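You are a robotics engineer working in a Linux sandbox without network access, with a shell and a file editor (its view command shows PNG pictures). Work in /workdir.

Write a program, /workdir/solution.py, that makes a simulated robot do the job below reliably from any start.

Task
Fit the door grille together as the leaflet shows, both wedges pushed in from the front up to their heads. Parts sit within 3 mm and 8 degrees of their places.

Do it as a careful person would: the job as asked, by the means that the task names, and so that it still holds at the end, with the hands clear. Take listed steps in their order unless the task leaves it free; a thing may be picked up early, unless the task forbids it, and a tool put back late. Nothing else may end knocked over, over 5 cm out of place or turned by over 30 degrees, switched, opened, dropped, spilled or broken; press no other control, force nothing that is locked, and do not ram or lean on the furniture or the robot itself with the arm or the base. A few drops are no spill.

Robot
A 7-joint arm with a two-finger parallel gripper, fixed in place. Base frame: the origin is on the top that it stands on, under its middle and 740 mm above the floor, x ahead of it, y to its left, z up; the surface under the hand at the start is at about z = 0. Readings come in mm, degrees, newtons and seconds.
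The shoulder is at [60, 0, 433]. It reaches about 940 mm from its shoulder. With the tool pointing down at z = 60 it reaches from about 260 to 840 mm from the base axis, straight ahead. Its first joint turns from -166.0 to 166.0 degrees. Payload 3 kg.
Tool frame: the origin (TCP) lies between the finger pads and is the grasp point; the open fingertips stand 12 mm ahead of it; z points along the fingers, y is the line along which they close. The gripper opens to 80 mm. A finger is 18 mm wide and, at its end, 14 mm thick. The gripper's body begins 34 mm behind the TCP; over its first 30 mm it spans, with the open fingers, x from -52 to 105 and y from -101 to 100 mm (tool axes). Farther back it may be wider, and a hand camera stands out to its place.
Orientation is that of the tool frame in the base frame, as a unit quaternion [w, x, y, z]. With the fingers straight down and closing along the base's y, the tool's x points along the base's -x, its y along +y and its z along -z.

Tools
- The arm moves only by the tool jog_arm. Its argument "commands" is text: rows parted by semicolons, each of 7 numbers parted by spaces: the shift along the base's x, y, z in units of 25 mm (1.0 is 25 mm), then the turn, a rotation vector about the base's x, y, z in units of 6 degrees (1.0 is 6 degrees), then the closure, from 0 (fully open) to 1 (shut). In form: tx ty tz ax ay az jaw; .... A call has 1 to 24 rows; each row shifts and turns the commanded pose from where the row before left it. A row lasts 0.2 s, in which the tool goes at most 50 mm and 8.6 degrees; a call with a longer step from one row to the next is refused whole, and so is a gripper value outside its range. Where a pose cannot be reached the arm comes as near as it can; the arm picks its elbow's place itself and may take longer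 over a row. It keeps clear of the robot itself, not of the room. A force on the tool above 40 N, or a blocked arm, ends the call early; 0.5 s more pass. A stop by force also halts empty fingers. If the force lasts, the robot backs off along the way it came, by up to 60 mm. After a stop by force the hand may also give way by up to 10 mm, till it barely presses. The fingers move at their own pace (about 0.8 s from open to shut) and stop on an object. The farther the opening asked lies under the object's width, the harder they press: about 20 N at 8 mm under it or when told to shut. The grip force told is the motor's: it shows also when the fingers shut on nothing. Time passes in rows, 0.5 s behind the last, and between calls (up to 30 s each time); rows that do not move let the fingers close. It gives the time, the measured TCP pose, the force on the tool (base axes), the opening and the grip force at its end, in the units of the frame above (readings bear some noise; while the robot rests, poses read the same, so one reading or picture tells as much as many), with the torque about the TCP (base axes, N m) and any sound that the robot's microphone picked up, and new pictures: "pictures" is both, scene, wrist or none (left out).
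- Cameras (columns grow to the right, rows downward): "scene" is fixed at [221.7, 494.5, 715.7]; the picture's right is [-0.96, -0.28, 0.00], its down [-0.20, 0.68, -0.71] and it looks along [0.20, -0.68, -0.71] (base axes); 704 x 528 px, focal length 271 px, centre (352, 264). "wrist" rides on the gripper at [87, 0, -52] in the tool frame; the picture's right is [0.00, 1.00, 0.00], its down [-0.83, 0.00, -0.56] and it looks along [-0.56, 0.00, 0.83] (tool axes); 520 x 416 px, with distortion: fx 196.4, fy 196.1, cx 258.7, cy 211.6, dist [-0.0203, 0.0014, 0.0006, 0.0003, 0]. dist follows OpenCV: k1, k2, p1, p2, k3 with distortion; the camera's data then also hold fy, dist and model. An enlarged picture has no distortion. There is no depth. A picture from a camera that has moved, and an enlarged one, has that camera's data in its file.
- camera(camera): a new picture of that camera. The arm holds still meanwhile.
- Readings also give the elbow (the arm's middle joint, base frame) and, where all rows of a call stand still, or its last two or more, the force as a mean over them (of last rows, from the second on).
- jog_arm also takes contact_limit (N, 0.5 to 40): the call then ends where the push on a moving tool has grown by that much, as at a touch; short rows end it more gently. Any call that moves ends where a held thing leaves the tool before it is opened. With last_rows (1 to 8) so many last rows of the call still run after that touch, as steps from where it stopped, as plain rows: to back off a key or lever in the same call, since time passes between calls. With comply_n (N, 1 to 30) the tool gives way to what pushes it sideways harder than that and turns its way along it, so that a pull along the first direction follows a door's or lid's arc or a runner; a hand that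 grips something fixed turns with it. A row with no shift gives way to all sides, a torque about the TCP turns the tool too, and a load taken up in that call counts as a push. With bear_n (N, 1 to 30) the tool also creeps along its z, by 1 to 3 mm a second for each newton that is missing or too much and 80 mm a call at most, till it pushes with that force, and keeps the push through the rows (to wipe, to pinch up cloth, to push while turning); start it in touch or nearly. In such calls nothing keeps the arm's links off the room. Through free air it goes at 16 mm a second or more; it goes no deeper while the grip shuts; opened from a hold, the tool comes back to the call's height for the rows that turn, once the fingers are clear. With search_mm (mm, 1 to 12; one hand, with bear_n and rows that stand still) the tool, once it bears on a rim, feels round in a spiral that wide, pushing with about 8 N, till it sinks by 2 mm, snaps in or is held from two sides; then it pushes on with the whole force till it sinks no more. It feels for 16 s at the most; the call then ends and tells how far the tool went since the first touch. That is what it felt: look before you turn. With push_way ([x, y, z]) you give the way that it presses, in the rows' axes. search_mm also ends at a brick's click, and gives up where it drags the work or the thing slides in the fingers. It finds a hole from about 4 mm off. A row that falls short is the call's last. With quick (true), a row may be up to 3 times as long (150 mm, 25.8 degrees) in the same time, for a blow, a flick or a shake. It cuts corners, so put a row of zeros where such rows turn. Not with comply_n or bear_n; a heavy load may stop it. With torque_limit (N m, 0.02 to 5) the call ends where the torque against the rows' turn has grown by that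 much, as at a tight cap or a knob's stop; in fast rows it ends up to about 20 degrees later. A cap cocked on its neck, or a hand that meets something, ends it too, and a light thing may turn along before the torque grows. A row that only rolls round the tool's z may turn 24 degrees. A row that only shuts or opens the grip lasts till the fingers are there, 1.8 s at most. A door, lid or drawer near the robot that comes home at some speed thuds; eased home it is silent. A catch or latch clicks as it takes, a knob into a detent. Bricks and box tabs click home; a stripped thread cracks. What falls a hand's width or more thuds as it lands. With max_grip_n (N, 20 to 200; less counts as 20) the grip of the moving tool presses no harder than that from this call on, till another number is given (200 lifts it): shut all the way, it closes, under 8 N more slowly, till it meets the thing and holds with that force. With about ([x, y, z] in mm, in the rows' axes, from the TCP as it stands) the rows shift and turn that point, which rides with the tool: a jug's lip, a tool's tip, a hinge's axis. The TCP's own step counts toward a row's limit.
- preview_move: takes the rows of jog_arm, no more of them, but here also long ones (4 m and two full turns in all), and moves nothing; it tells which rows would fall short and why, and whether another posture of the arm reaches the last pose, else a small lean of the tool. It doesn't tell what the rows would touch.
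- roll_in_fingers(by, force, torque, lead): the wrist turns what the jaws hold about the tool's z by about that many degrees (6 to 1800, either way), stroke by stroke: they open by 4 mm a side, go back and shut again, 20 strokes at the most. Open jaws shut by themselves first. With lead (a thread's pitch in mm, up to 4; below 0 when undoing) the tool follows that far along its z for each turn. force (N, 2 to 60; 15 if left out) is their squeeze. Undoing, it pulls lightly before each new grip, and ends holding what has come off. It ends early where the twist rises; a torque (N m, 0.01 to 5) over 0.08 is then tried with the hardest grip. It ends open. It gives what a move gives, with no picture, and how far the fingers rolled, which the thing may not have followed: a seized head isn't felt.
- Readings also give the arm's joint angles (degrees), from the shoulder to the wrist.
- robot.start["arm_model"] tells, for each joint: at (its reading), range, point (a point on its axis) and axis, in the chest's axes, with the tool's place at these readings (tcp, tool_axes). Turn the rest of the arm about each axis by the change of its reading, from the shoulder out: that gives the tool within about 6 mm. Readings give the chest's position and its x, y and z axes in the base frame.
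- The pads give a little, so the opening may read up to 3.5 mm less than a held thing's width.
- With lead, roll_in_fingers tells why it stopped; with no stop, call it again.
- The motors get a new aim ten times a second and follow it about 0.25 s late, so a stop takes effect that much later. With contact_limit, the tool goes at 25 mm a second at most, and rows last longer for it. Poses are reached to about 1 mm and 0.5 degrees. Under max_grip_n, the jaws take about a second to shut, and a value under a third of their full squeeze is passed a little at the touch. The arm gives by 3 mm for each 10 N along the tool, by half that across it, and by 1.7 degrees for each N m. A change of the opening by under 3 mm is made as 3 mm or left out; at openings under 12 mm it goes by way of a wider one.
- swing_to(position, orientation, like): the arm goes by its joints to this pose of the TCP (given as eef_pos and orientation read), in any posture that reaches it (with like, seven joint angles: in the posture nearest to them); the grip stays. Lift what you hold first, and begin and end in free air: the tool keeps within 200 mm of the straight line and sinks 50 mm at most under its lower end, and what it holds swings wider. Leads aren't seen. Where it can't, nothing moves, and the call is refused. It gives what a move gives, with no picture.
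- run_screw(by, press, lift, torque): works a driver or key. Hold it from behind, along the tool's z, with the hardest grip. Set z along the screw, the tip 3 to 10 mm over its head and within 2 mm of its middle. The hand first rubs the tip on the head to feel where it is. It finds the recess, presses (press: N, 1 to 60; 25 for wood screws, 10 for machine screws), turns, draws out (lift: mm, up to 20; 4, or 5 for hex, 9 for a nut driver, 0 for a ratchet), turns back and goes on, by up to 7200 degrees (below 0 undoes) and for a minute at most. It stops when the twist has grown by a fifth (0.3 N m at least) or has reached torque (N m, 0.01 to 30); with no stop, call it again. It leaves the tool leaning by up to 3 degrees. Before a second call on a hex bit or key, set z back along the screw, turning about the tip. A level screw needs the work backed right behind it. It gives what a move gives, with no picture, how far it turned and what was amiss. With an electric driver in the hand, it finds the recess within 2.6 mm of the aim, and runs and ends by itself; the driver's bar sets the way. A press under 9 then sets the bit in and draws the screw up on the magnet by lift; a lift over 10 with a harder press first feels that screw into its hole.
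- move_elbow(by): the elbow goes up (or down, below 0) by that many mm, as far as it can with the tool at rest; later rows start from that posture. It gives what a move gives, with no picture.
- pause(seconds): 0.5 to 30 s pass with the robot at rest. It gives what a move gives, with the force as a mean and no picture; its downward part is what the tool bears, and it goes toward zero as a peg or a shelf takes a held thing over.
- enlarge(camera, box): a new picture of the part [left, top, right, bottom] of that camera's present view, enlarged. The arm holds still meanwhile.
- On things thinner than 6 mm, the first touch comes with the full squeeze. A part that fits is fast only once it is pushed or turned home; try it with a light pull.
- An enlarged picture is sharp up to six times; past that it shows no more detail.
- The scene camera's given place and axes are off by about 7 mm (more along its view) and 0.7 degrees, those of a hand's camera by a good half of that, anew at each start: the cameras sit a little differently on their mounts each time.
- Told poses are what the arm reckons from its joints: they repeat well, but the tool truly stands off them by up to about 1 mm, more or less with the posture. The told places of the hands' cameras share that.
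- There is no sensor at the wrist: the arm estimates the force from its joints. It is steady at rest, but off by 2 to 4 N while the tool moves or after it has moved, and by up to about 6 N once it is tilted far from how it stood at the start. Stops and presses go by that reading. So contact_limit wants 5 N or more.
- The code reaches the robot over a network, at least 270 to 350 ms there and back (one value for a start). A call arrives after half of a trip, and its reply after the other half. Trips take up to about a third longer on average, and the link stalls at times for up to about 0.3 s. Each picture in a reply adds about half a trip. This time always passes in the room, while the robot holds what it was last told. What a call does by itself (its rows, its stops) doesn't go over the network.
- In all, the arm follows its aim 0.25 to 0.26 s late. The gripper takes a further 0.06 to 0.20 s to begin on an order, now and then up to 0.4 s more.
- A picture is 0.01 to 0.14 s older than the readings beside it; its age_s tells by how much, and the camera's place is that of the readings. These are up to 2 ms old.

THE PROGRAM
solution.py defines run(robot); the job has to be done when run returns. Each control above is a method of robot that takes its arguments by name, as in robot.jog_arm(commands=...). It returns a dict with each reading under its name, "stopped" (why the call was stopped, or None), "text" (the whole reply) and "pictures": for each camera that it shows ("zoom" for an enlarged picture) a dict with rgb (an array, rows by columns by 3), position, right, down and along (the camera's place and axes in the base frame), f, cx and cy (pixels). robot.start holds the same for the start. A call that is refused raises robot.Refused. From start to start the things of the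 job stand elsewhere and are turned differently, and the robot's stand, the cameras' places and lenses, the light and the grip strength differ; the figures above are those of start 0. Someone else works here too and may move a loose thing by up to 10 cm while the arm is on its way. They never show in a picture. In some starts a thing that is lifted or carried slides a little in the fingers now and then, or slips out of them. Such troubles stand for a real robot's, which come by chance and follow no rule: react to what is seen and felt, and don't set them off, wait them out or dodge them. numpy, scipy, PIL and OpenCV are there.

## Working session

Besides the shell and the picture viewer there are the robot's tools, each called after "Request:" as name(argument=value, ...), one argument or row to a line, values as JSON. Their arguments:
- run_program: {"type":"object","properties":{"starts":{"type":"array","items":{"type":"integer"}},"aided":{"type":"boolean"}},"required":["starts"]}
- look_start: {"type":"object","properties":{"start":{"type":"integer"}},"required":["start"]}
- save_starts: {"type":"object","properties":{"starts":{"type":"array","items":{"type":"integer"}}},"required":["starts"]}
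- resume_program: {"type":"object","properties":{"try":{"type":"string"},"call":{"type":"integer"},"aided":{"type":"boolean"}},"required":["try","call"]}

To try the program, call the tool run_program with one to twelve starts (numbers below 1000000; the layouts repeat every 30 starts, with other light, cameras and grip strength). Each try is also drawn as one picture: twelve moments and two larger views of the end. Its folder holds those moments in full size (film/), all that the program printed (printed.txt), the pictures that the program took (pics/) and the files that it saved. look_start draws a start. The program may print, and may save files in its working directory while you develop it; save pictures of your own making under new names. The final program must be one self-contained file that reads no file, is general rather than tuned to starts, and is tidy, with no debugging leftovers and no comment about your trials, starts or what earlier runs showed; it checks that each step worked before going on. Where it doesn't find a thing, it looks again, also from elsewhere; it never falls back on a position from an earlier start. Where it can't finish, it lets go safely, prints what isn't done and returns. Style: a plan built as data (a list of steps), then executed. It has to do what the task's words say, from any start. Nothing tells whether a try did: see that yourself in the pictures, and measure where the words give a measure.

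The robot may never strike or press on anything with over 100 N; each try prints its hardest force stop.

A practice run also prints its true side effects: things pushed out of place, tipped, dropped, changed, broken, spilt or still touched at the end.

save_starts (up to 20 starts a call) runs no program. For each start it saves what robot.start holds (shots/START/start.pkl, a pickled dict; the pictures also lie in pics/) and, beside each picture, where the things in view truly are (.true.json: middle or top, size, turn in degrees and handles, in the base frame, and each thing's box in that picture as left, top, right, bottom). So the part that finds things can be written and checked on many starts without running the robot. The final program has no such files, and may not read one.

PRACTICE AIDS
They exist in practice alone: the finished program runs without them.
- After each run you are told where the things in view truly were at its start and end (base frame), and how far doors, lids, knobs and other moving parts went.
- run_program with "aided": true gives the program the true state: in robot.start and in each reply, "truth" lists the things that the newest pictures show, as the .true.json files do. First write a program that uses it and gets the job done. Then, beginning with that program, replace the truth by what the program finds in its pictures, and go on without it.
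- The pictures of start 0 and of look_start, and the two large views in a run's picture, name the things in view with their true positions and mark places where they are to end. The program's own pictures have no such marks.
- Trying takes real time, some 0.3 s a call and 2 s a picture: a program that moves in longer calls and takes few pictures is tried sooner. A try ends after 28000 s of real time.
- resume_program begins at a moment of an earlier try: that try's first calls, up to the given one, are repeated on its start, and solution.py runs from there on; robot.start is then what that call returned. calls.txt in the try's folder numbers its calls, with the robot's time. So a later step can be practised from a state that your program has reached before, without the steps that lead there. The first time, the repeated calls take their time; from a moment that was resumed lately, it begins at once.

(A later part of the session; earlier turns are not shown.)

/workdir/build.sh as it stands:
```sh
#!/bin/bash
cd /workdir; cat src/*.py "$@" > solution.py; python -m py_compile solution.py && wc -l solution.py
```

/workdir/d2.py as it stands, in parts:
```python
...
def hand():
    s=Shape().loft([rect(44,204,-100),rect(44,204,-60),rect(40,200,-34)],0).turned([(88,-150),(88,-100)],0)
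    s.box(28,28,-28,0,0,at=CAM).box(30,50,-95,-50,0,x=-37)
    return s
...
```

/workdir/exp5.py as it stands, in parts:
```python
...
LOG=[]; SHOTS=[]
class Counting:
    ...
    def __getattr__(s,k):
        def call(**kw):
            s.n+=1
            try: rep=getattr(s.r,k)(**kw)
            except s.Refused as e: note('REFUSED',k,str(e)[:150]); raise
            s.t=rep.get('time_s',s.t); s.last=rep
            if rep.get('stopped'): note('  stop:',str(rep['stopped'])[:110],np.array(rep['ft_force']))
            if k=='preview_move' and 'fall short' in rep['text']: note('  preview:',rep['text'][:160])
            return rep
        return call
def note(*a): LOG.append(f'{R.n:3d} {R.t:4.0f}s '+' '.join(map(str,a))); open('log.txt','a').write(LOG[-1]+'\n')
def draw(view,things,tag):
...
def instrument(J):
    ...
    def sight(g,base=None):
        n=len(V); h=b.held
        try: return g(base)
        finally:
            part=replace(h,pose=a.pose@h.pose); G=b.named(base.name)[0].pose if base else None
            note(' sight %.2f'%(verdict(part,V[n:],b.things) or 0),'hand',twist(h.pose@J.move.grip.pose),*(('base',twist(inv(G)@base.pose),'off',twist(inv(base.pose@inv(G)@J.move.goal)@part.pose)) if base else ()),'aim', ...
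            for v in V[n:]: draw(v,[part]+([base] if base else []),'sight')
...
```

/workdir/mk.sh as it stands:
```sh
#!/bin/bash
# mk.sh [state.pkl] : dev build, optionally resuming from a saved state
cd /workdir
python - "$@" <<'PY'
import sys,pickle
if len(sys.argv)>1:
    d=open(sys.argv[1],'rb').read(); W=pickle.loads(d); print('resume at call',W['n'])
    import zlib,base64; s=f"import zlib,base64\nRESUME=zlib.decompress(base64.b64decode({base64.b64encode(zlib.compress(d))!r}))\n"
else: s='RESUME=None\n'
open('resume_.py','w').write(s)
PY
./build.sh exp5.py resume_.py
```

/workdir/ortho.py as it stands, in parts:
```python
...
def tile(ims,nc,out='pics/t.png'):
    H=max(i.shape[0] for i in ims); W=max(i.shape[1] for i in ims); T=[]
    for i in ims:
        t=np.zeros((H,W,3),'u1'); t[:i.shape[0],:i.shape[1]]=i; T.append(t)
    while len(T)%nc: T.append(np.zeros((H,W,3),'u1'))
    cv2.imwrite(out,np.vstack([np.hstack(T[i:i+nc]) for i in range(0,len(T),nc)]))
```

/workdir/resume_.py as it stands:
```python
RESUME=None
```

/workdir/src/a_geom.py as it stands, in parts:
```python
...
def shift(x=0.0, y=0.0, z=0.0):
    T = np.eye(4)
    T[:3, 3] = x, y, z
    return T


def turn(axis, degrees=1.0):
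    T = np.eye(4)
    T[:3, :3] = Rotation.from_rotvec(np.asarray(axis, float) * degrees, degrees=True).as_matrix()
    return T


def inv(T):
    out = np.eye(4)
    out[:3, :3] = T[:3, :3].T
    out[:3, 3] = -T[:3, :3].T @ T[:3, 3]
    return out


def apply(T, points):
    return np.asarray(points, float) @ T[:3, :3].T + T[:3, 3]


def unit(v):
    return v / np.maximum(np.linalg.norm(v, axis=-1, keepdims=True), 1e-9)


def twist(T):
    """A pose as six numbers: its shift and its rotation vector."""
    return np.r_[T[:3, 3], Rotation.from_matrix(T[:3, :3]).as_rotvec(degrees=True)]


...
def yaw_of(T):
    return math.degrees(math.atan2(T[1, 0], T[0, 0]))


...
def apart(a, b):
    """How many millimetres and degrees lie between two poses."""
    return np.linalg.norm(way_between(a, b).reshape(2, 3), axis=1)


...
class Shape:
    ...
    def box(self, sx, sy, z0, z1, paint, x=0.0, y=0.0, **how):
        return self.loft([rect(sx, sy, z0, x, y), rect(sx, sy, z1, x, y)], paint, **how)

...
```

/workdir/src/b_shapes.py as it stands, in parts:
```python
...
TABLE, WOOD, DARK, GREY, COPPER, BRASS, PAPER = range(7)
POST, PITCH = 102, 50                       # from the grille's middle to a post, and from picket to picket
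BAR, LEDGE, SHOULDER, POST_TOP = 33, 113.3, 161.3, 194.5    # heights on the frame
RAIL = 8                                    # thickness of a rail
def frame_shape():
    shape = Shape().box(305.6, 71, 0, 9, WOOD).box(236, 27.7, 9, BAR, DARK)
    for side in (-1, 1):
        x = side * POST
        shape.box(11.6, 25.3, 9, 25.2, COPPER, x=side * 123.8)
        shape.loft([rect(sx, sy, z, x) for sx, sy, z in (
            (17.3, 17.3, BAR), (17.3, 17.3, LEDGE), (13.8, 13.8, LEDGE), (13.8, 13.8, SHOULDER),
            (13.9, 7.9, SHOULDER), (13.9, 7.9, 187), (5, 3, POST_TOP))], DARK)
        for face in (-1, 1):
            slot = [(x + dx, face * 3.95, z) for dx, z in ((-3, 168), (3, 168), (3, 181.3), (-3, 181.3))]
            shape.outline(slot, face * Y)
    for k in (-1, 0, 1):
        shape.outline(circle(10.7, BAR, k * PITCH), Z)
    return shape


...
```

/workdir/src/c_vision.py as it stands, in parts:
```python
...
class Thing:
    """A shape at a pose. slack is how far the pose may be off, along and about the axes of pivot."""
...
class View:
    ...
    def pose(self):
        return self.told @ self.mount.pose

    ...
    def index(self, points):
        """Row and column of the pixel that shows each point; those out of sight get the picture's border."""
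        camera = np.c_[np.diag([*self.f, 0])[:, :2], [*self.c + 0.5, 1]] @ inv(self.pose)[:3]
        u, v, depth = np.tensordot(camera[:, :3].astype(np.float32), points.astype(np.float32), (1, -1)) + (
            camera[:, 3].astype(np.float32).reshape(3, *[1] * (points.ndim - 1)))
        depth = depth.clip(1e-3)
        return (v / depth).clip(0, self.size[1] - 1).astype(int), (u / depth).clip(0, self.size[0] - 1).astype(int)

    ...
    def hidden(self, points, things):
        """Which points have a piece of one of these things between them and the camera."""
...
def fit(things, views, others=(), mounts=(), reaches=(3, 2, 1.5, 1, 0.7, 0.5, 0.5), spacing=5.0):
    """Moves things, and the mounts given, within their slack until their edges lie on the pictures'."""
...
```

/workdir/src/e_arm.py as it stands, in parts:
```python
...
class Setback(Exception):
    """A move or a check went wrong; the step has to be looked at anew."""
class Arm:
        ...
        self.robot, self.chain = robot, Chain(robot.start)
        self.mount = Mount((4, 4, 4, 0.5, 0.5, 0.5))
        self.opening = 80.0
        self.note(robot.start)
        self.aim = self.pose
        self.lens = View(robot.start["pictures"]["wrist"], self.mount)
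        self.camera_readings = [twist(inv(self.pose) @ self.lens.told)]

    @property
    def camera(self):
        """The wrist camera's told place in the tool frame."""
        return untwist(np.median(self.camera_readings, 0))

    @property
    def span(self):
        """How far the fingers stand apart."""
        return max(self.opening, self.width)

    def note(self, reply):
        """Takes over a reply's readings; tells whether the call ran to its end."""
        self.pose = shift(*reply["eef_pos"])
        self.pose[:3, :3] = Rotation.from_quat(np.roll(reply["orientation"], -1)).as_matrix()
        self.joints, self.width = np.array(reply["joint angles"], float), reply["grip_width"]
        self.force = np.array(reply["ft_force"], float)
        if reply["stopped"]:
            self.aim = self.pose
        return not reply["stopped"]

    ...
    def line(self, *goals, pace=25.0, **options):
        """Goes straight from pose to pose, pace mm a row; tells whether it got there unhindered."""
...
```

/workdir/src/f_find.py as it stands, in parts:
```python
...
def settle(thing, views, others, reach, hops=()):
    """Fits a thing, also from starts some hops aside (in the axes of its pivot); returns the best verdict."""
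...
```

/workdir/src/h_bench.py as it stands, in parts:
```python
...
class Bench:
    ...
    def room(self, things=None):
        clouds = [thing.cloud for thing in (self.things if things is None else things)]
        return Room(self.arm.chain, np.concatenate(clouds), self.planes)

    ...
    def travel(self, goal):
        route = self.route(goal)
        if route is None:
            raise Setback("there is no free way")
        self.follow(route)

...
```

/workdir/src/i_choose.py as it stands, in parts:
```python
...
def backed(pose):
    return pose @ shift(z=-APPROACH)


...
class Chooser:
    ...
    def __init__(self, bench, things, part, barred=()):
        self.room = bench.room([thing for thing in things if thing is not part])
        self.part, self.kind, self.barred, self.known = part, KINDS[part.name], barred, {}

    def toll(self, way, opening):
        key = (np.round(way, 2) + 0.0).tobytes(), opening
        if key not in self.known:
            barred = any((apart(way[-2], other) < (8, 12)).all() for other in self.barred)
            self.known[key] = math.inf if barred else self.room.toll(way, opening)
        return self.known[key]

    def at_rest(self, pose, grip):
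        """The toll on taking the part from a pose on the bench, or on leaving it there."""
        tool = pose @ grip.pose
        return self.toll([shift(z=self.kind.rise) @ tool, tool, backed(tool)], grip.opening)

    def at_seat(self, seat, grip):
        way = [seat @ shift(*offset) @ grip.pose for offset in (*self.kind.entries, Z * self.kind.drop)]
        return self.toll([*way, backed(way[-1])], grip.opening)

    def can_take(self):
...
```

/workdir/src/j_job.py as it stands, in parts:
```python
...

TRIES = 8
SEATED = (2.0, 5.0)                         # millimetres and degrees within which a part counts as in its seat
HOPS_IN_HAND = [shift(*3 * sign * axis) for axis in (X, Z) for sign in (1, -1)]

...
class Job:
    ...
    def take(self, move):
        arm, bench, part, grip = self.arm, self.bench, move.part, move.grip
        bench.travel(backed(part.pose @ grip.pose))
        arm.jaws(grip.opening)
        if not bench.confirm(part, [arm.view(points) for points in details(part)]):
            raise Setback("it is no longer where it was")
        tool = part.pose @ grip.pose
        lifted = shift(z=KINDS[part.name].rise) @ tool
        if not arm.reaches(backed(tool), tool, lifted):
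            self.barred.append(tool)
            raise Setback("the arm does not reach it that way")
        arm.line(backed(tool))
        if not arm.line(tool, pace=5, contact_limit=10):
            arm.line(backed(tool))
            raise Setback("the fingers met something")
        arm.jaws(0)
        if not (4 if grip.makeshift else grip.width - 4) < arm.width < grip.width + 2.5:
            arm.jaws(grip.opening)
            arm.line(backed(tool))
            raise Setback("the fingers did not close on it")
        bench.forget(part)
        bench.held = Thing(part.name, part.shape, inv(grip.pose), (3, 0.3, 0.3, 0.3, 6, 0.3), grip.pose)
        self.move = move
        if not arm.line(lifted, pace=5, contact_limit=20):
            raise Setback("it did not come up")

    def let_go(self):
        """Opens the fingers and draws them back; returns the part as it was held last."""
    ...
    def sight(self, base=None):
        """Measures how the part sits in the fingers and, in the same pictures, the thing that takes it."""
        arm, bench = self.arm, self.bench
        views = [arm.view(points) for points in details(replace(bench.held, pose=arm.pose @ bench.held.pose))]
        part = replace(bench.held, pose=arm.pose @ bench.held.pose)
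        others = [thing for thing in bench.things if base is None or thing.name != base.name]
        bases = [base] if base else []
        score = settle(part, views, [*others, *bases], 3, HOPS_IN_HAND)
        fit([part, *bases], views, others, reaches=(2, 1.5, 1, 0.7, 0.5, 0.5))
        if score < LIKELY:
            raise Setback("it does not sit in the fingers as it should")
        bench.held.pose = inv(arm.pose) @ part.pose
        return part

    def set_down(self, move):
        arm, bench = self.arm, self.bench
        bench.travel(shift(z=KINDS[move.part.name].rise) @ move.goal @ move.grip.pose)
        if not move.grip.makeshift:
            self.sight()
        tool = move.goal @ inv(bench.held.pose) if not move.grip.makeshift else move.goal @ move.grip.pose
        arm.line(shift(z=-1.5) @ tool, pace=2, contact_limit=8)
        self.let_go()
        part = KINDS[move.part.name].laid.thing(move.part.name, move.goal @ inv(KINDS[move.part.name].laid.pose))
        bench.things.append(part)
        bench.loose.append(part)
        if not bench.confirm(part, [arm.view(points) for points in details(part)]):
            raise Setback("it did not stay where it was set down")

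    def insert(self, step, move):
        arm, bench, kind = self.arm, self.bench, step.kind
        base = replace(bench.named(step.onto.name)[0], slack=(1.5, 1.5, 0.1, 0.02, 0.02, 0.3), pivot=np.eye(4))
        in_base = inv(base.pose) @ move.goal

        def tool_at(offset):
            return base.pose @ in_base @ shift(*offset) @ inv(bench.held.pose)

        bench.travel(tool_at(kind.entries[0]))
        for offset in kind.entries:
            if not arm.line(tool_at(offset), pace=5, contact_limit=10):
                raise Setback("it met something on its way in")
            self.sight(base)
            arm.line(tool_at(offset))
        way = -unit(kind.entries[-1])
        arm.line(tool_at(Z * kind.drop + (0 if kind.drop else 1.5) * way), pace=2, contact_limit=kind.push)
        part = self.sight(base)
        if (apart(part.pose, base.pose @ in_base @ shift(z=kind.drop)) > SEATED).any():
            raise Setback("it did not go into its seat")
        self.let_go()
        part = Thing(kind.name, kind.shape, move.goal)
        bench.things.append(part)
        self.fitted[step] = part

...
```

```bash
cd /workdir && cat runs/016_start10/log.txt | cut -c1-230 | head -40; ls runs/016_start10; tail -3 runs/016_start10/calls.txt
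cat > ov.py <<'EOF'
import sys,glob,cv2
from ortho import tile
d,a,b=sys.argv[1],int(sys.argv[2]),int(sys.argv[3]); sc=float(sys.argv[4]) if len(sys.argv)>4 else 1
fs=[f for f in sorted(glob.glob(d+'/o*.jpg')) if a<=int(f.split('/')[-1][1:].split('_')[0])<=b]
ims=[]
for f in fs:
    im=cv2.resize(cv2.imread(f),None,fx=sc,fy=sc,interpolation=cv2.INTER_AREA); cv2.putText(im,f.split('/')[-1][1:-4],(5,im.shape[0]-8),0,0.5,(0,255,255),1); ims.append(im)
tile(ims,min(len(ims),int(3/sc) if len(ims)!=4 else 2 if sc==1 else 4)); print(len(fs))
EOF
```

```text
 30   73s  confirm twisted picket True 0.52 [ 0.7 -0.4 -0.2 -0.1 -0.2 -0. ]
 32   75s  confirm twisted picket True 0.52 [ 1.8 -0.3 -0.1 -0.1 -0.6  0. ]
 32   75s STEP left twisted picket
 32   75s TAKE slotted rail [487. 153.  16.] cost 6.6 tilt 0 
 37   98s  confirm slotted rail True 0.85 [ 0.1 -0.3  1.  -0.   0.  -0.1]
 42  108s  width 23.9
 47  116s  sight 0.38 hand [ 0.8  0.4  0.2 -0.1  0.4  0.1] aim [-0.1 -0.5 -0.2] F [-0.5 -0.5 -2.2]
 48  121s   stop: stopped in row 11: the force on the tool changed by as much as was asked; the commanded pose now lies on the r [ 1.3 -0.4 -2.3]
 52  124s  confirm slotted rail True 0.48 [-2.1  0.8  0.  -0.  -0.2  0. ]
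 52  124s TAKE twisted picket [814.  12.  95.] cost 0.0 tilt 0 
 56  134s  confirm twisted picket True 0.49 [-1.   0.4  0.5  0.1  0.2  0. ]
 61  144s  width 9.7
 67  154s  sight 0.39 hand [ 1.2  0.4  0.4  0.1 -0.3  0.4] base [-0.  -0.3  0.5 -0.1  0.1 -0.1] off [ 1.2 -0.2 47.1 -0.  -0.7 -0.4] aim [ 0.8 -0.6  0. ] F [ 0.  -0.5 -1.2]
 71  158s  sight 0.42 hand [-4.6  0.3  3.4  0.1  3.6  0.4] base [-0.6 -0.4  1.1 -0.1  0.1  0. ] off [-3.2 -1.1 24.4 -0.1  3.7 -0.1] aim [ 0.9 -0.9  0.2] F [-0.7 -2.2 -1.1]
 73  163s   stop: stopped in row 8: the force on the tool changed by as much as was asked; the commanded pose now lies on the ro [0.8 0.1 0.7]
 75  163s  sight 0.72 hand [-7.4  0.4  5.1 -0.3  6.4  0.5] base [-0.6 -0.3  0.9 -0.1  0.1  0. ] off [-5.2  0.5 18.3  0.2  2.8 -0.1] aim [ 0.4 -0.5 -0.1] F [0.8 0.1 0.7]
 75  163s EXC Setback('it did not go into its seat')
Traceback (most recent call last):
  File "solution.py", line 1588, in run
    try: J.run()
         ~~~~~^^
  File "solution.py", line 1514, in run
    self.complete(step)
    ~~~~~~~~~~~~~^^^^^^
  File "solution.py", line 1557, in <lambda>
    g=getattr(o,name); setattr(o,name,lambda *x,**k:f(g,*x,**k))
                                                    ~^^^^^^^^^^
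  File "solution.py", line 1574, in complete
    save(J,f'state{PLAN.index(step):02d}.pkl'); note('STEP',step.what); return g(step)
                                                                               ~^^^^^^
  File "solution.py", line 1507, in complete
    self.insert(step, move)
    ~~~~~~~~~~~^^^^^^^^^^^^
  File "solution.py", line 1493, in insert
    raise Setback("it did not go into its seat")
<run_path>.Setback: it did not go into its seat
calls.txt
film
film.png
log.txt
o030_000.jpg
o032_001.jpg
o037_002.jpg
o037_003.jpg
o047_004.jpg
o047_005.jpg
o052_006.jpg
o052_007.jpg
o056_008.jpg
o056_009.jpg
o067_010.jpg
o067_011.jpg
o071_012.jpg
o071_013.jpg
o075_014.jpg
o075_015.jpg
pics
printed.txt
solution.py
state00.pkl
state_end.pkl
views.pkl
73 163.1 s jog_arm
74 163.4 s enlarge
75 164.0 s enlarge
```

```bash
cd /workdir && python ov.py runs/016_start10 47 75 0.6
```

```text
12
```

View /workdir/pics/t.png

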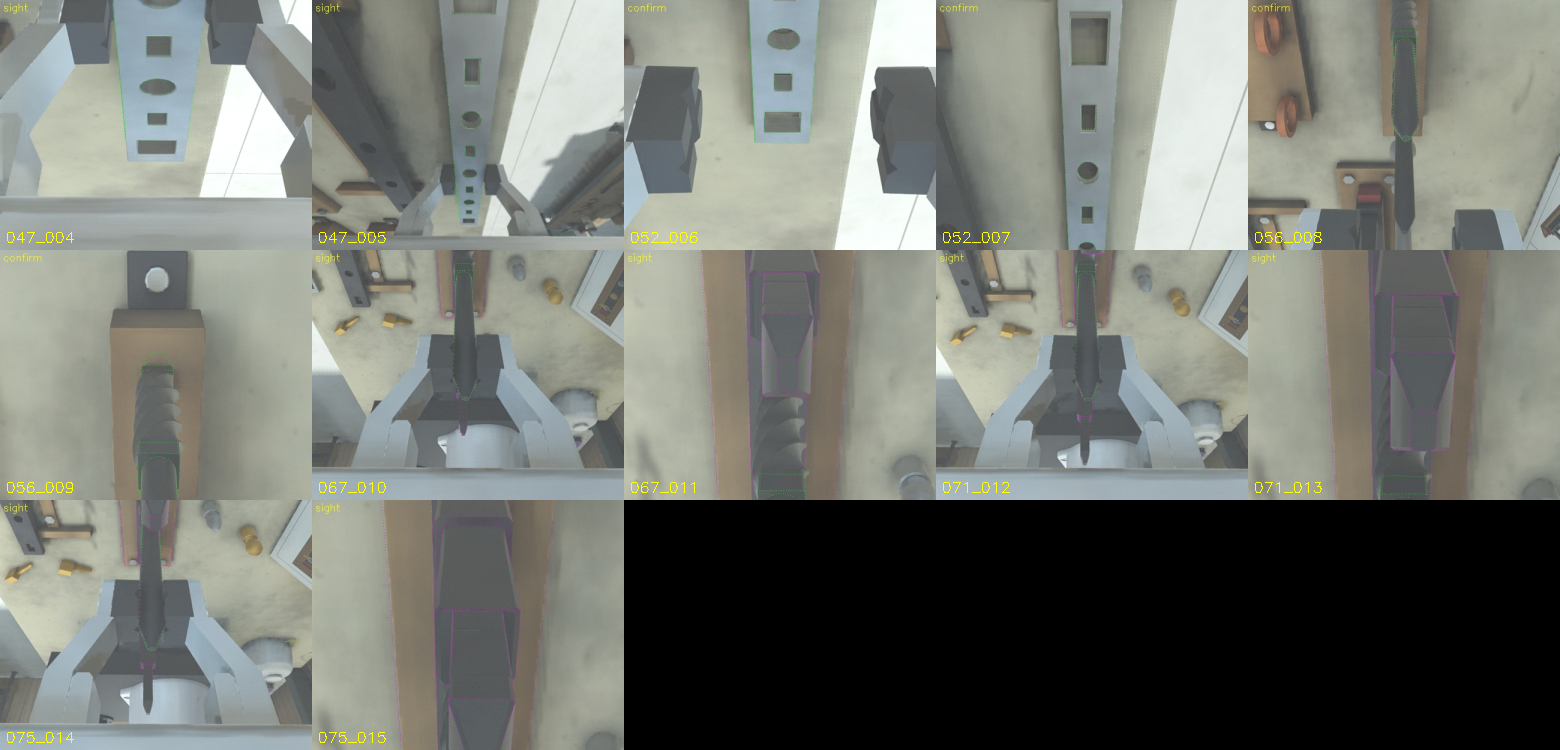

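```bash
cd /workdir && python - <<'EOF'
p='/workdir/src/i_choose.py'; s=open(p).read()
s=s.replace('''        self.room = bench.room([thing for thing in things if thing is not part])
''','''        self.arm, self.things = bench.arm, [thing for thing in things if thing is not part]
        self.room = bench.room(self.things)
''')
s=s.replace('''    def toll(self, way, opening):
        key = (np.round(way, 2) + 0.0).tobytes(), opening
        if key not in self.known:
            barred = any((apart(way[-2], other) < (8, 12)).all() for other in self.barred)
            self.known[key] = math.inf if barred else self.room.toll(way, opening)
        return self.known[key]
''','''    def toll(self, way, opening, watched):
        """The toll on a way of the hand, from whose last pose the camera should see the part at a pose."""
        key = (np.round(way, 2) + 0.0).tobytes(), opening
        if key not in self.known:
            barred = any((apart(way[-2], other) < (8, 12)).all() for other in self.barred)
            self.known[key] = math.inf if barred else self.room.toll(way, opening)
            if self.known[key] < math.inf:
                self.arm.lens.told = way[-1] @ self.arm.camera
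                skin = self.kind.shape.skin[::1 + len(self.kind.shape.skin) // 60, 0]
                self.known[key] += 8 * self.arm.lens.hidden(apply(watched, skin), self.things).mean()
        return self.known[key]
''')
s=s.replace("backed(tool)], grip.opening)","backed(tool)], grip.opening, pose)")
s=s.replace('''        way = [seat @ shift(*offset) @ grip.pose for offset in (*self.kind.entries, Z * self.kind.drop)]
        return self.toll([*way, backed(way[-1])], grip.opening)
''','''        poses = [seat @ shift(*offset) for offset in (Z * self.kind.drop, *self.kind.entries[::-1])]
        way = [pose @ grip.pose for pose in poses]
        return self.toll([backed(way[0]), *way], grip.opening, poses[-1])
''')
open(p,'w').write(s)
EOF
grep -n "Z \* 48" src/g_kinds.py
```

```text
54:                turns, [Z * 48, Z * 28], rise=38)
```

```bash
cd /workdir && python - <<'EOF'
p='/workdir/src/i_choose.py'; s=open(p).read()
s=s.replace('"""The toll on a way of the hand, from whose last pose the camera should see the part at a pose."""','"""The toll on a way of the hand. It grips at the second pose and looks from the third at a pose watched."""')
s=s.replace("apart(way[-2], other)","apart(way[1], other)").replace("way[-1] @ self.arm.camera","way[2] @ self.arm.camera").replace("grip.opening, poses[-1])","grip.opening, poses[1])")
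open(p,'w').write(s)
p='/workdir/src/g_kinds.py'; s=open(p).read()
s=s.replace("[Z * 48, Z * 28]","[Z * 105, Z * 28]")
open(p,'w').write(s)
EOF
./mk.sh runs/016_start10/state00.pkl
```

```text
resume at call 32
1600 solution.py
```

Request:
resume_program(
  try="016_start10",
  call=32,
)

```text
start 10: the program ran to its end; ended at 248 s after 92 calls; force stops 0; side effects: picket is still touched; picture: runs/017_start10/film.png
truly, at the start (base frame, mm): twisted picket middle [815.0, 10.0, 95.0], turned 180.0 degrees; ball finial middle [386.0, -92.0, 21.0], turned -19.0 degrees; beaded picket middle [705.0, 10.0, 95.0], turned -180.0 degrees; bud finial middle [427.0, -33.0, 22.0], turned 20.0 degrees; twisted picket middle [760.0, 10.0, 95.0], turned 180.0 degrees; ball finial middle [255.0, -2.0, 21.0], turned -86.0 degrees; copper ring middle [790.0, 170.0, 29.0], turned 180.0 degrees; copper ring middle [790.0, 110.0, 29.0], turned 180.0 degrees; copper ring middle [710.0, 170.0, 29.0], turned 180.0 degrees; copper ring middle [710.0, 110.0, 29.0], turned 180.0 degrees; slotted rail middle [488.0, 152.0, 16.0], turned -180.0 degrees; cap rail middle [470.0, 207.0, 16.0], turned 180.0 degrees; brass wedge middle [305.0, 158.0, 10.0], turned 159.0 degrees; brass wedge middle [298.0, 249.0, 10.0], turned -147.0 degrees; leaflet middle [543.0, -246.0, 133.0], turned 177.0 degrees
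truly, at the end (base frame, mm): twisted picket middle [520.0, 45.0, 99.0], turned -179.0 degrees; ball finial middle [386.0, -92.0, 21.0], turned -19.0 degrees; beaded picket middle [468.0, 45.0, 121.0], turned -179.0 degrees; bud finial middle [427.0, -33.0, 22.0], turned 20.0 degrees; twisted picket middle [420.0, 45.0, 99.0], turned -180.0 degrees; ball finial middle [255.0, -2.0, 21.0], turned -86.0 degrees; copper ring middle [790.0, 170.0, 29.0], turned 180.0 degrees; copper ring middle [790.0, 110.0, 29.0], turned 180.0 degrees; copper ring middle [710.0, 170.0, 29.0], turned 180.0 degrees; copper ring middle [710.0, 110.0, 29.0], turned 180.0 degrees; slotted rail middle [490.0, 285.0, 4.0], turned 0.0 degrees; cap rail middle [470.0, 207.0, 16.0], turned 180.0 degrees; brass wedge middle [305.0, 158.0, 10.0], turned 159.0 degrees; brass wedge middle [298.0, 249.0, 10.0], turned -147.0 degrees; leaflet middle [543.0, -246.0, 133.0], turned 177.0 degrees
124  247s EXC Setback('it did not go into its seat')
2 fitted; t 246.6 cpu 18
```

```bash
cd /workdir && grep -v "^  File\|^    \|^Trace" runs/017_start10/log.txt | cut -c1-200 | tail -n +7| head -40; python ov.py runs/017_start10 64 124 0.6
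```

```text
 52  116s TAKE twisted picket [814.  12.  95.] cost 0.8 tilt 0 
 57  129s  confirm twisted picket True 0.52 [-0.9 -0.3 -0.  -0.2  0.2  0. ]
 62  140s  width 9.7
 68  148s  sight 0.46 hand [ 0.6  0.1  0.2 -0.1 -0.1 -0. ] base [ 0.1 -0.1  0.1 -0.   0.  -0.1] off [  0.6   0.3 104.6   0.2  -0.1   0.2] aim [ 1.  -0.3  0.1] F [ 0.1 -0.8  0.3]
 72  155s  sight 0.43 hand [ 0.2  0.2  0.7  0.  -0.1 -0.2] base [-0.  -0.2  0.7 -0.1  0.1  0.1] off [ 1.7  0.5 27.   0.2 -0.2  0.2] aim [ 1.  -0.1 -0.2] F [-0.7 -0.5  1.6]
 76  162s  sight 0.47 hand [ 0.4  0.2  0.3  0.1  0.  -0.4] base [ 0.   0.1  0.1 -0.2  0.1  0.3] off [ 0.1 -0.2  1.   0.1 -0.1  0.1] aim [ 0.1  0.  -1.5] F [-1.5 -0.6  4.2]
 78  167s STEP right twisted picket
 78  167s TAKE twisted picket [759.  12.  95.] cost 0.8 tilt 0 
 81  172s  confirm twisted picket True 0.48 [-0.8  0.2  0.4  0.   0.1  0. ]
 86  182s  width 9.7
 92  191s  sight 0.49 hand [ 0.2  0.2  0.4 -0.2  0.  -0. ] base [ 0.  -0.3 -0.   0.   0.   0.1] off [  0.7   0.4 104.9   0.2  -0.   -0.2] aim [ 0.9 -0.4 -0.3] F [-1.2  0.1 -0.9]
 96  198s  sight 0.41 hand [ 0.   0.1  0.6 -0.2  0.1  0.2] base [ 0.2 -0.5  0.1  0.  -0.   0.1] off [ 0.5 -0.3 27.9  0.2  0.1 -0.5] aim [ 0.7 -0.8 -0.2] F [-0.3 -0.7  0.6]
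100  204s  sight 0.41 hand [ 0.1 -0.   0.2 -0.3 -0.   0.2] base [ 0.4 -0.5  0.2  0.  -0.   0.1] off [-0.8 -0.1  1.3  0.2  0.   0.1] aim [-0.4 -0.6 -2.5] F [-1.3 -0.5  5.3]
102  210s STEP beaded picket
102  210s TAKE beaded picket [705.  12.  96.] cost 1.0 tilt 0 
106  218s  confirm beaded picket True 0.56 [-0.5  0.6  0.4  0.2 -0.  -0. ]
111  228s  width 9.7
116  236s  sight 0.64 hand [ 0.6  0.1 -0.5 -0.1  0.   0. ] base [ 0.1 -0.2 -0.   0.   0.   0. ] off [  0.2  -0.5 105.6  -0.2  -0.    0.1] aim [ 0.8 -0.  -0.1] F [ 0.2 -1.  -0.4]
120  242s  sight 0.64 hand [ 1.5  0.1 -1.5 -0.1 -0.2 -0. ] base [ 0.3 -0.5 -0.1  0.   0.   0.1] off [ 0.4 -1.1 29.  -0.2 -0.2  0. ] aim [ 0.9 -0.6  0.1] F [ 0.  -1.2  0.8]
122  247s   stop: stopped in row 5: the force on the tool changed by as much as was asked; the commanded pose now lies on the ro [ 1.2 -1.5  1.5]
124  247s  sight 0.66 hand [ 1.6  0.  -1.8 -0.  -0.9 -0. ] base [ 0.4 -0.2 -0.1  0.   0.   0.1] off [ 2.4 -0.6 25.5 -0.1 -0.9 -0. ] aim [ 0.7 -0.3 -0.1] F [ 1.2 -1.5  1.5]
124  247s EXC Setback('it did not go into its seat')
<run_path>.Setback: it did not go into its seat
22
```

View /workdir/pics/t.png

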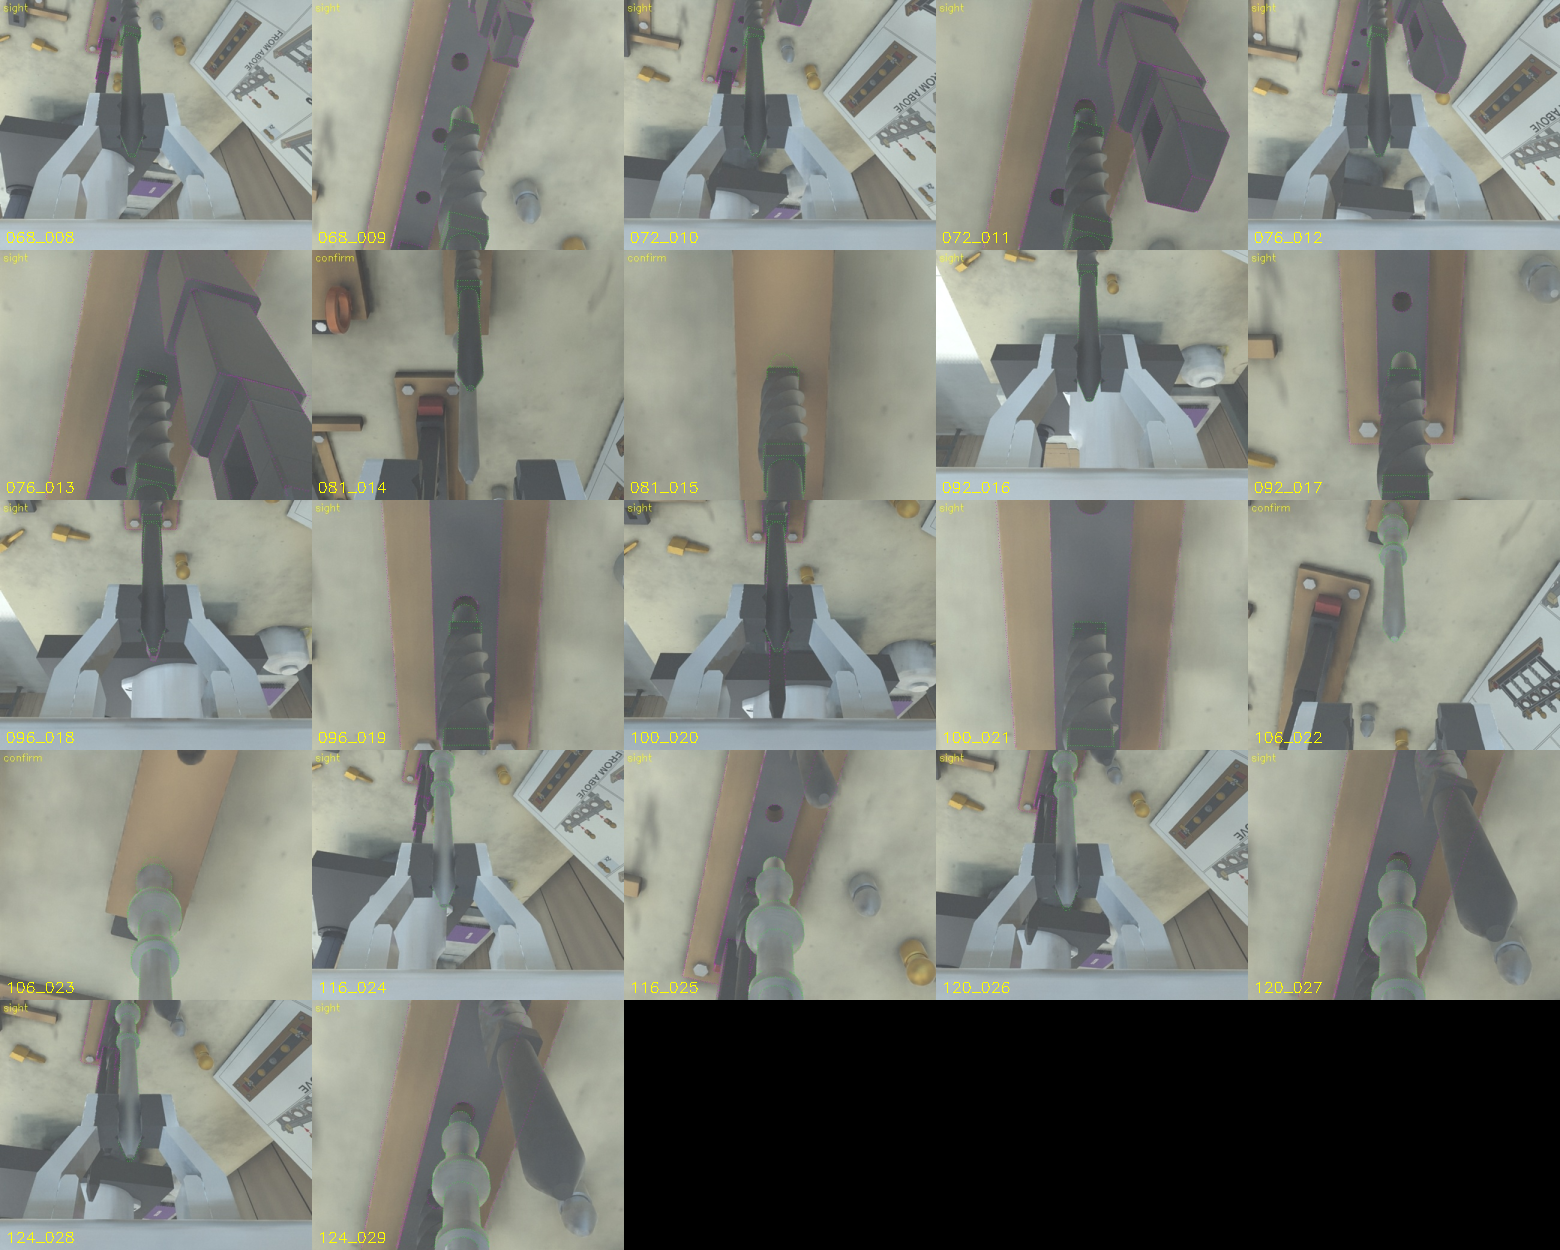

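```bash
cd /workdir && python - <<'EOF'
p='/workdir/src/b_shapes.py'; s=open(p).read()
s=s.replace("33, 113.3, 161.3, 194.5","34, 114.2, 162.2, 195.5").replace("box(305.6, 71, 0, 9, WOOD).box(236, 27.7, 9, BAR, DARK)","box(305.6, 71, 0.5, 10, WOOD).box(236, 27.7, 10, BAR, DARK)")
s=s.replace("25.3, 9, 25.2","25.3, 10, 26.2").replace("(13.9, 7.9, 187)","(13.9, 7.9, 188)").replace("((-3, 168), (3, 168), (3, 181.3), (-3, 181.3))","((-3, 169), (3, 169), (3, 182.2), (-3, 182.2))")
open(p,'w').write(s)
p='/workdir/src/e_arm.py'; s=open(p).read()
s=s.replace('''    def note(self, reply):''','''    @property
    def lag(self):
        """Where the aim lies as seen from the measured pose; it stays about the same while the arm goes on."""
        return inv(self.pose) @ self.aim

    def note(self, reply):''')
open(p,'w').write(s)
p='/workdir/src/j_job.py'; s=open(p).read()
s=s.replace('''        arm.line(backed(tool))
        if not arm.line(tool, pace=5, contact_limit=10):
''','''        if not arm.line(backed(tool @ arm.lag), tool @ arm.lag, pace=5, contact_limit=10):
''')
s=s.replace('''        bench.held = Thing(part.name, part.shape, inv(grip.pose), (3, 0.3, 0.3, 0.3, 6, 0.3), grip.pose)
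''','''        level = shift(*tool[:3, 3]) @ turn(Z, yaw_of(tool @ turn(Z, 90)) - 90)
        bench.held = Thing(part.name, part.shape, inv(grip.pose), AS_TAKEN, inv(part.pose) @ level)
''')
s=s.replace('''HOPS_IN_HAND''','''AS_TAKEN = (3, 0.3, 0.02, 0.3, 6, 0.3)      # slack of a part in the fingers: along the pads, across them and up
SLIDING = (5, 0.3, 5, 0.3, 10, 0.3)
HOPS_IN_HAND''',1)
s=s.replace('''        score = settle(part, views, [*others, *bases], 3, HOPS_IN_HAND)
        fit([part, *bases], views, others, reaches=(2, 1.5, 1, 0.7, 0.5, 0.5))
''','''        slid = replace(part, slack=SLIDING)
        score = settle(slid, views, [*others, *bases], 3, HOPS_IN_HAND)
        self.free = twist(inv(part.pose @ part.pivot) @ slid.pose @ part.pivot)
        if apart(slid.pose @ part.pivot, part.pose @ part.pivot)[0] > 3.5:
            part.pose = slid.pose
        fit([part, *bases], views, others, reaches=(3, 2, 1.5, 1, 0.7, 0.5, 0.5))
''')
a=s.index('        bench.travel(tool_at(kind.entries[0]))'); b=s.index('        self.let_go()\n        part = Thing(kind.name')
s=s[:a]+'''        def check_at(offset):
            nonlocal lag
            if not arm.line(tool_at(offset), pace=5, contact_limit=10):
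                raise Setback("it met something on its way in")
            self.sight(base)
            lag = arm.lag

        bench.travel(tool_at(kind.entries[0]))
        for offset in kind.entries[:-1]:
            check_at(offset)
            arm.line(tool_at(offset))
        end = Z * kind.drop if kind.drop else -1.5 * unit(kind.entries[-1])
        for nudge in NUDGES:
            check_at(kind.entries[-1])
            aside = nudge * bench.held.pivot[:3, 0]
            arm.line(tool_at(kind.entries[-1] + aside), tool_at(end + aside), pace=2, contact_limit=kind.push)
            if (apart(self.sight(base).pose, base.pose @ in_base @ shift(z=kind.drop)) < SEATED).all():
                break
        else:
            raise Setback("it did not go into its seat")
'''+s[b:]
s=s.replace("in_base = inv(base.pose) @ move.goal","in_base, lag = inv(base.pose) @ move.goal, np.eye(4)").replace("@ inv(bench.held.pose)\n\n        def check_at","@ inv(bench.held.pose) @ lag\n\n        def check_at")
s=s.replace("TRIES = 8\n","TRIES = 8\nNUDGES = (0, 0, 1.5, -1.5, 3, -3)           # aims tried in turn, in the direction that the camera judges worst\n")
open(p,'w').write(s)
p='/workdir/exp5.py'; s=open(p).read()
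s=s.replace("'hand',twist(h.pose@J.move.grip.pose),","'free',J.free[[0,2,4]],'hand',twist(inv(h.pivot)@J.move.grip.pose@h.pose@h.pivot),")
s=s.replace("'base',twist(inv(G)@base.pose),'off'","'base',twist(inv(G)@base.pose)[[0,1,2,5]],'off'").replace(",'aim',(a.aim-a.pose)[:3,3],'F',a.force)",",'F',a.force)")
s=s.replace("def note(*a): LOG.append(f'{R.n:3d} {R.t:4.0f}s '+' '.join(map(str,a)))","def note(*a): LOG.append(f'{R.n} {R.t:.0f}s '+' '.join('['+' '.join(('%.1f'%v).replace('-0.0','0').replace('0.0','0') if abs(v)<10 else '%.0f'%v for v in x)+']' if isinstance(x,np.ndarray) else str(x) for x in a))")
s=s.replace("str(rep['stopped'])[:110]","str(rep['stopped'])[11:60]")
open(p,'w').write(s)
EOF
./mk.sh; cat > lg.sh <<'EOF'
#!/bin/bash
grep -v "^  File\|^    \|^Trace\|^<run" /workdir/runs/$1/log.txt | awk -v a=${2:-0} -v b=${3:-9999} '$1>=a && $1<=b' | cut -c1-190
EOF
chmod +x lg.sh
```

```text
1620 solution.py
```

Request:
run_program(
  starts=[10],
)

```text
start 10: the program ran to its end; ended at 283 s after 146 calls; force stops 0; side effects: picket is still touched; picture: runs/018_start10/film.png
truly, at the start (base frame, mm): twisted picket middle [815.0, 10.0, 95.0], turned 180.0 degrees; ball finial middle [386.0, -92.0, 21.0], turned -19.0 degrees; beaded picket middle [705.0, 10.0, 95.0], turned -180.0 degrees; bud finial middle [427.0, -33.0, 22.0], turned 20.0 degrees; twisted picket middle [760.0, 10.0, 95.0], turned 180.0 degrees; ball finial middle [255.0, -2.0, 21.0], turned -86.0 degrees; copper ring middle [790.0, 170.0, 29.0], turned 180.0 degrees; copper ring middle [790.0, 110.0, 29.0], turned 180.0 degrees; copper ring middle [710.0, 170.0, 29.0], turned 180.0 degrees; copper ring middle [710.0, 110.0, 29.0], turned 180.0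 degrees; slotted rail middle [488.0, 152.0, 16.0], turned -180.0 degrees; cap rail middle [470.0, 207.0, 16.0], turned 180.0 degrees; brass wedge middle [305.0, 158.0, 10.0], turned 159.0 degrees; brass wedge middle [298.0, 249.0, 10.0], turned -147.0 degrees; leaflet middle [543.0, -246.0, 133.0], turned 177.0 degrees
truly, at the end (base frame, mm): twisted picket middle [420.0, 45.0, 99.0], turned 180.0 degrees; ball finial middle [386.0, -92.0, 21.0], turned -19.0 degrees; beaded picket middle [473.0, 46.0, 121.0], turned -177.0 degrees; bud finial middle [427.0, -33.0, 22.0], turned 20.0 degrees; twisted picket middle [520.0, 45.0, 99.0], turned -179.0 degrees; ball finial middle [255.0, -2.0, 21.0], turned -86.0 degrees; copper ring middle [790.0, 170.0, 29.0], turned 180.0 degrees; copper ring middle [790.0, 110.0, 29.0], turned 180.0 degrees; copper ring middle [710.0, 170.0, 29.0], turned 180.0 degrees; copper ring middle [710.0, 110.0, 29.0], turned 180.0 degrees; slotted rail middle [491.0, 285.0, 4.0], turned 0.0 degrees; cap rail middle [470.0, 207.0, 16.0], turned 180.0 degrees; brass wedge middle [305.0, 158.0, 10.0], turned 159.0 degrees; brass wedge middle [298.0, 249.0, 10.0], turned -147.0 degrees; leaflet middle [543.0, -246.0, 133.0], turned 177.0 degrees
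146 282s EXC Setback('it did not go into its seat')
2 fitted; t 281.5 cpu 50
```

```bash
cd /workdir && ./lg.sh 018_start10; python ov.py runs/018_start10 112 128 1
```

```text
30 77s  confirm twisted picket True 0.54 [0 0.4 0 -0.1 -0.3 0]
32 80s  confirm twisted picket True 0.51 [0.1 0.5 0 0 -0.2 0]
32 80s STEP left twisted picket
32 80s TAKE slotted rail [487 153 15] cost 6.6 tilt 0 
37 97s  confirm slotted rail True 0.55 [0 -0.3 0.7 0 -0.1 0]
41 105s  width 23.9
46 113s  sight 0.63 free [-0.8 0.4 0.1] hand [-0.4 0 0 0 -0.2 0] F [-0.2 -1.6 -1.6]
47 118s   stop: row 11: the force on the tool changed by as much  [-1.9 -1.6 -1.7]
51 121s  confirm slotted rail True 0.83 [0.6 0.7 0.8 0 0 0.2]
51 121s TAKE twisted picket [760 12 94] cost 0.8 tilt 0 
56 130s  confirm twisted picket True 0.51 [-0.6 -0.2 0 0.1 0.7 0]
60 139s  width 9.7
66 147s  sight 0.45 free [-0.2 0.6 -0.1] hand [0.4 0 0 -0.2 0.1 0.2] base [0.3 -0.2 0.1 -0.1] off [1.5 -1.1 105 -0.3 0 0.2] F [0.2 -0.7 -0.9]
70 154s  sight 0.42 free [-0.8 1.0 -0.2] hand [0.4 0 0 -0.2 0.1 0.3] base [-0.1 -0.1 0.5 0.1] off [-0.9 0.8 27 0.3 0 0.1] F [0.6 0.5 0.5]
73 159s  sight 0.40 free [-1.0 1.1 -0.3] hand [0.5 -0.1 0 -0.3 0.1 0.5] base [0 0.4 0.1 0.5] off [0.1 -0.3 -0.2 0.1 -0.1 -0.5] F [-1.1 -1.7 3.2]
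75 164s STEP right twisted picket
75 164s TAKE twisted picket [815 12 94] cost 0.8 tilt 0 
78 168s  confirm twisted picket True 0.51 [-0.3 0.1 0.3 0.2 0.5 0]
82 178s  width 9.7
87 186s  sight 0.49 free [-0.2 0.3 -0.1] hand [0.2 0 0 -0.1 0 0] base [-0.2 -0.7 0 0.1] off [1.3 -0.6 105 -0.3 -0.1 -0.2] F [0.8 -1.4 0.1]
91 193s  sight 0.46 free [-0.2 0.2 -0.1] hand [0.1 0 0 -0.1 -0.1 0.1] base [0.1 -1.0 0.1 0.1] off [-0.3 0.5 28 0.2 0 0.4] F [-0.9 -1.1 -0.6]
92 199s   stop: row 16: the force on the tool changed by as much  [-0.2 -1.0 1.5]
94 199s  sight 0.40 free [-0.5 0.6 -0.4] hand [0.3 -0.2 0 0 -0.2 0] base [0.4 -0.9 0.2 0.1] off [-0.8 0.5 1.0 0.3 -0.1 -0.2] F [-0.2 -1.0 1.5]
96 204s STEP beaded picket
96 204s TAKE beaded picket [704 12 95] cost 1.0 tilt 0 
100 210s  confirm beaded picket True 0.56 [-0.5 0.4 0.8 0.2 0.1 0]
104 220s  width 9.7
109 227s  sight 0.65 free [-1.2 1.5 -0.3] hand [0.2 -0.2 0 -0.1 0 0] base [0.1 -0.5 0 0] off [0.7 -0.6 105 -0.2 0.1 0.1] F [0.3 -1.3 -0.3]
113 234s  sight 0.67 free [-1.6 1.8 -0.4] hand [0.2 -0.1 0 -0.1 0.1 0] base [0.3 -0.7 -0.1 0.1] off [-0.6 0.1 28 -0.2 0.1 0] F [0 -0.4 0.5]
116 239s  sight 0.70 free [-1.7 1.7 -1.0] hand [0.2 -0.3 0 -0.1 -0.4 0] base [0.7 -0.5 -0.1 0] off [-0.6 0.4 2.1 0.3 -0.4 -0.4] F [-0.3 -1.1 7.5]
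119 243s  sight 0.67 free [-1.6 1.9 0.4] hand [0.3 -0.2 0 -0.1 0.5 0.1] base [0.5 -0.6 -0.2 0.1] off [-1.5 0.1 28 0 0.7 -0.4] F [-0.4 -0.7 -1.6]
120 249s   stop: row 16: the force on the tool changed by as much  [0 -1.1 0.9]
122 249s  sight 0.65 free [-2.0 2.1 -1.0] hand [0.3 -0.2 0 -0.1 0.1 0] base [1.1 -0.6 -0.3 0.1] off [-1.5 0.3 2.1 0.3 -0.1 0.1] F [0 -1.1 0.9]
125 252s  sight 0.66 free [-1.4 1.7 0.5] hand [0.4 -0.1 0 0 1.0 0.1] base [0.3 -0.7 -0.3 0.1] off [0 -0.3 28 -0.3 0.4 0.1] F [0.5 -1.2 -0.2]
128 258s  sight 0.67 free [-1.9 1.9 -0.6] hand [0.4 -0.2 0 -0.2 1.1 0.1] base [1.1 -0.7 -0.4 0.1] off [-1.4 0.2 2.2 0 0.5 0.1] F [-1.2 -0.9 8.0]
131 261s  sight 0.68 free [-1.6 1.8 0] hand [0.4 -0.2 0 -0.1 1.5 0.1] base [0.5 -0.5 -0.5 0] off [-1.7 0.1 28 0 0.8 0.2] F [-0.2 0 -1.5]
132 267s   stop: row 17: the force on the tool changed by as much  [0.4 0.2 0.7]
134 267s  sight 0.70 free [-1.7 1.6 -1.0] hand [0.4 -0.2 0 -0.1 1.0 0.1] base [1.1 -0.6 -0.6 0] off [-1.2 -0.1 2.3 0.3 -0.3 0.1] F [0.4 0.2 0.7]
137 271s  sight 0.68 free [-1.7 1.9 0.2] hand [0.5 -0.2 0 0 1.6 0.1] base [0.7 -0.6 -0.7 0] off [-1.2 -0.2 29 0.1 0.7 0.2] F [0.7 -2.9 -1.5]
138 275s   stop: row 7: the force on the tool changed by as much a [0.6 -0.9 0.5]
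140 275s  sight 0.69 free [-1.8 1.9 -1.0] hand [0.6 -0.2 0 -0.1 1.2 0.1] base [0.3 -0.6 -0.7 0.1] off [3.3 0.4 24 -0.2 -0.4 -0.4] F [0.6 -0.9 0.5]
143 278s  sight 0.67 free [-1.9 2.0 -0.5] hand [0.6 -0.3 0.1 0 1.2 0.1] base [0.6 -0.7 -0.8 0] off [0.8 -1.1 28 -0.2 -0.3 -0.3] F [-0.9 -2.3 -1.4]
144 282s   stop: row 7: the force on the tool changed by as much a [-0.9 -0.7 1.1]
146 282s  sight 0.65 free [-1.9 2.0 -0.9] hand [0.7 -0.2 0.1 -0.1 0.9 0.1] base [1.2 -0.7 -0.9 0] off [-4.5 0.1 24 0.3 -0.1 0.2] F [-0.9 -0.7 1.1]
146 282s EXC Setback('it did not go into its seat')
12
```

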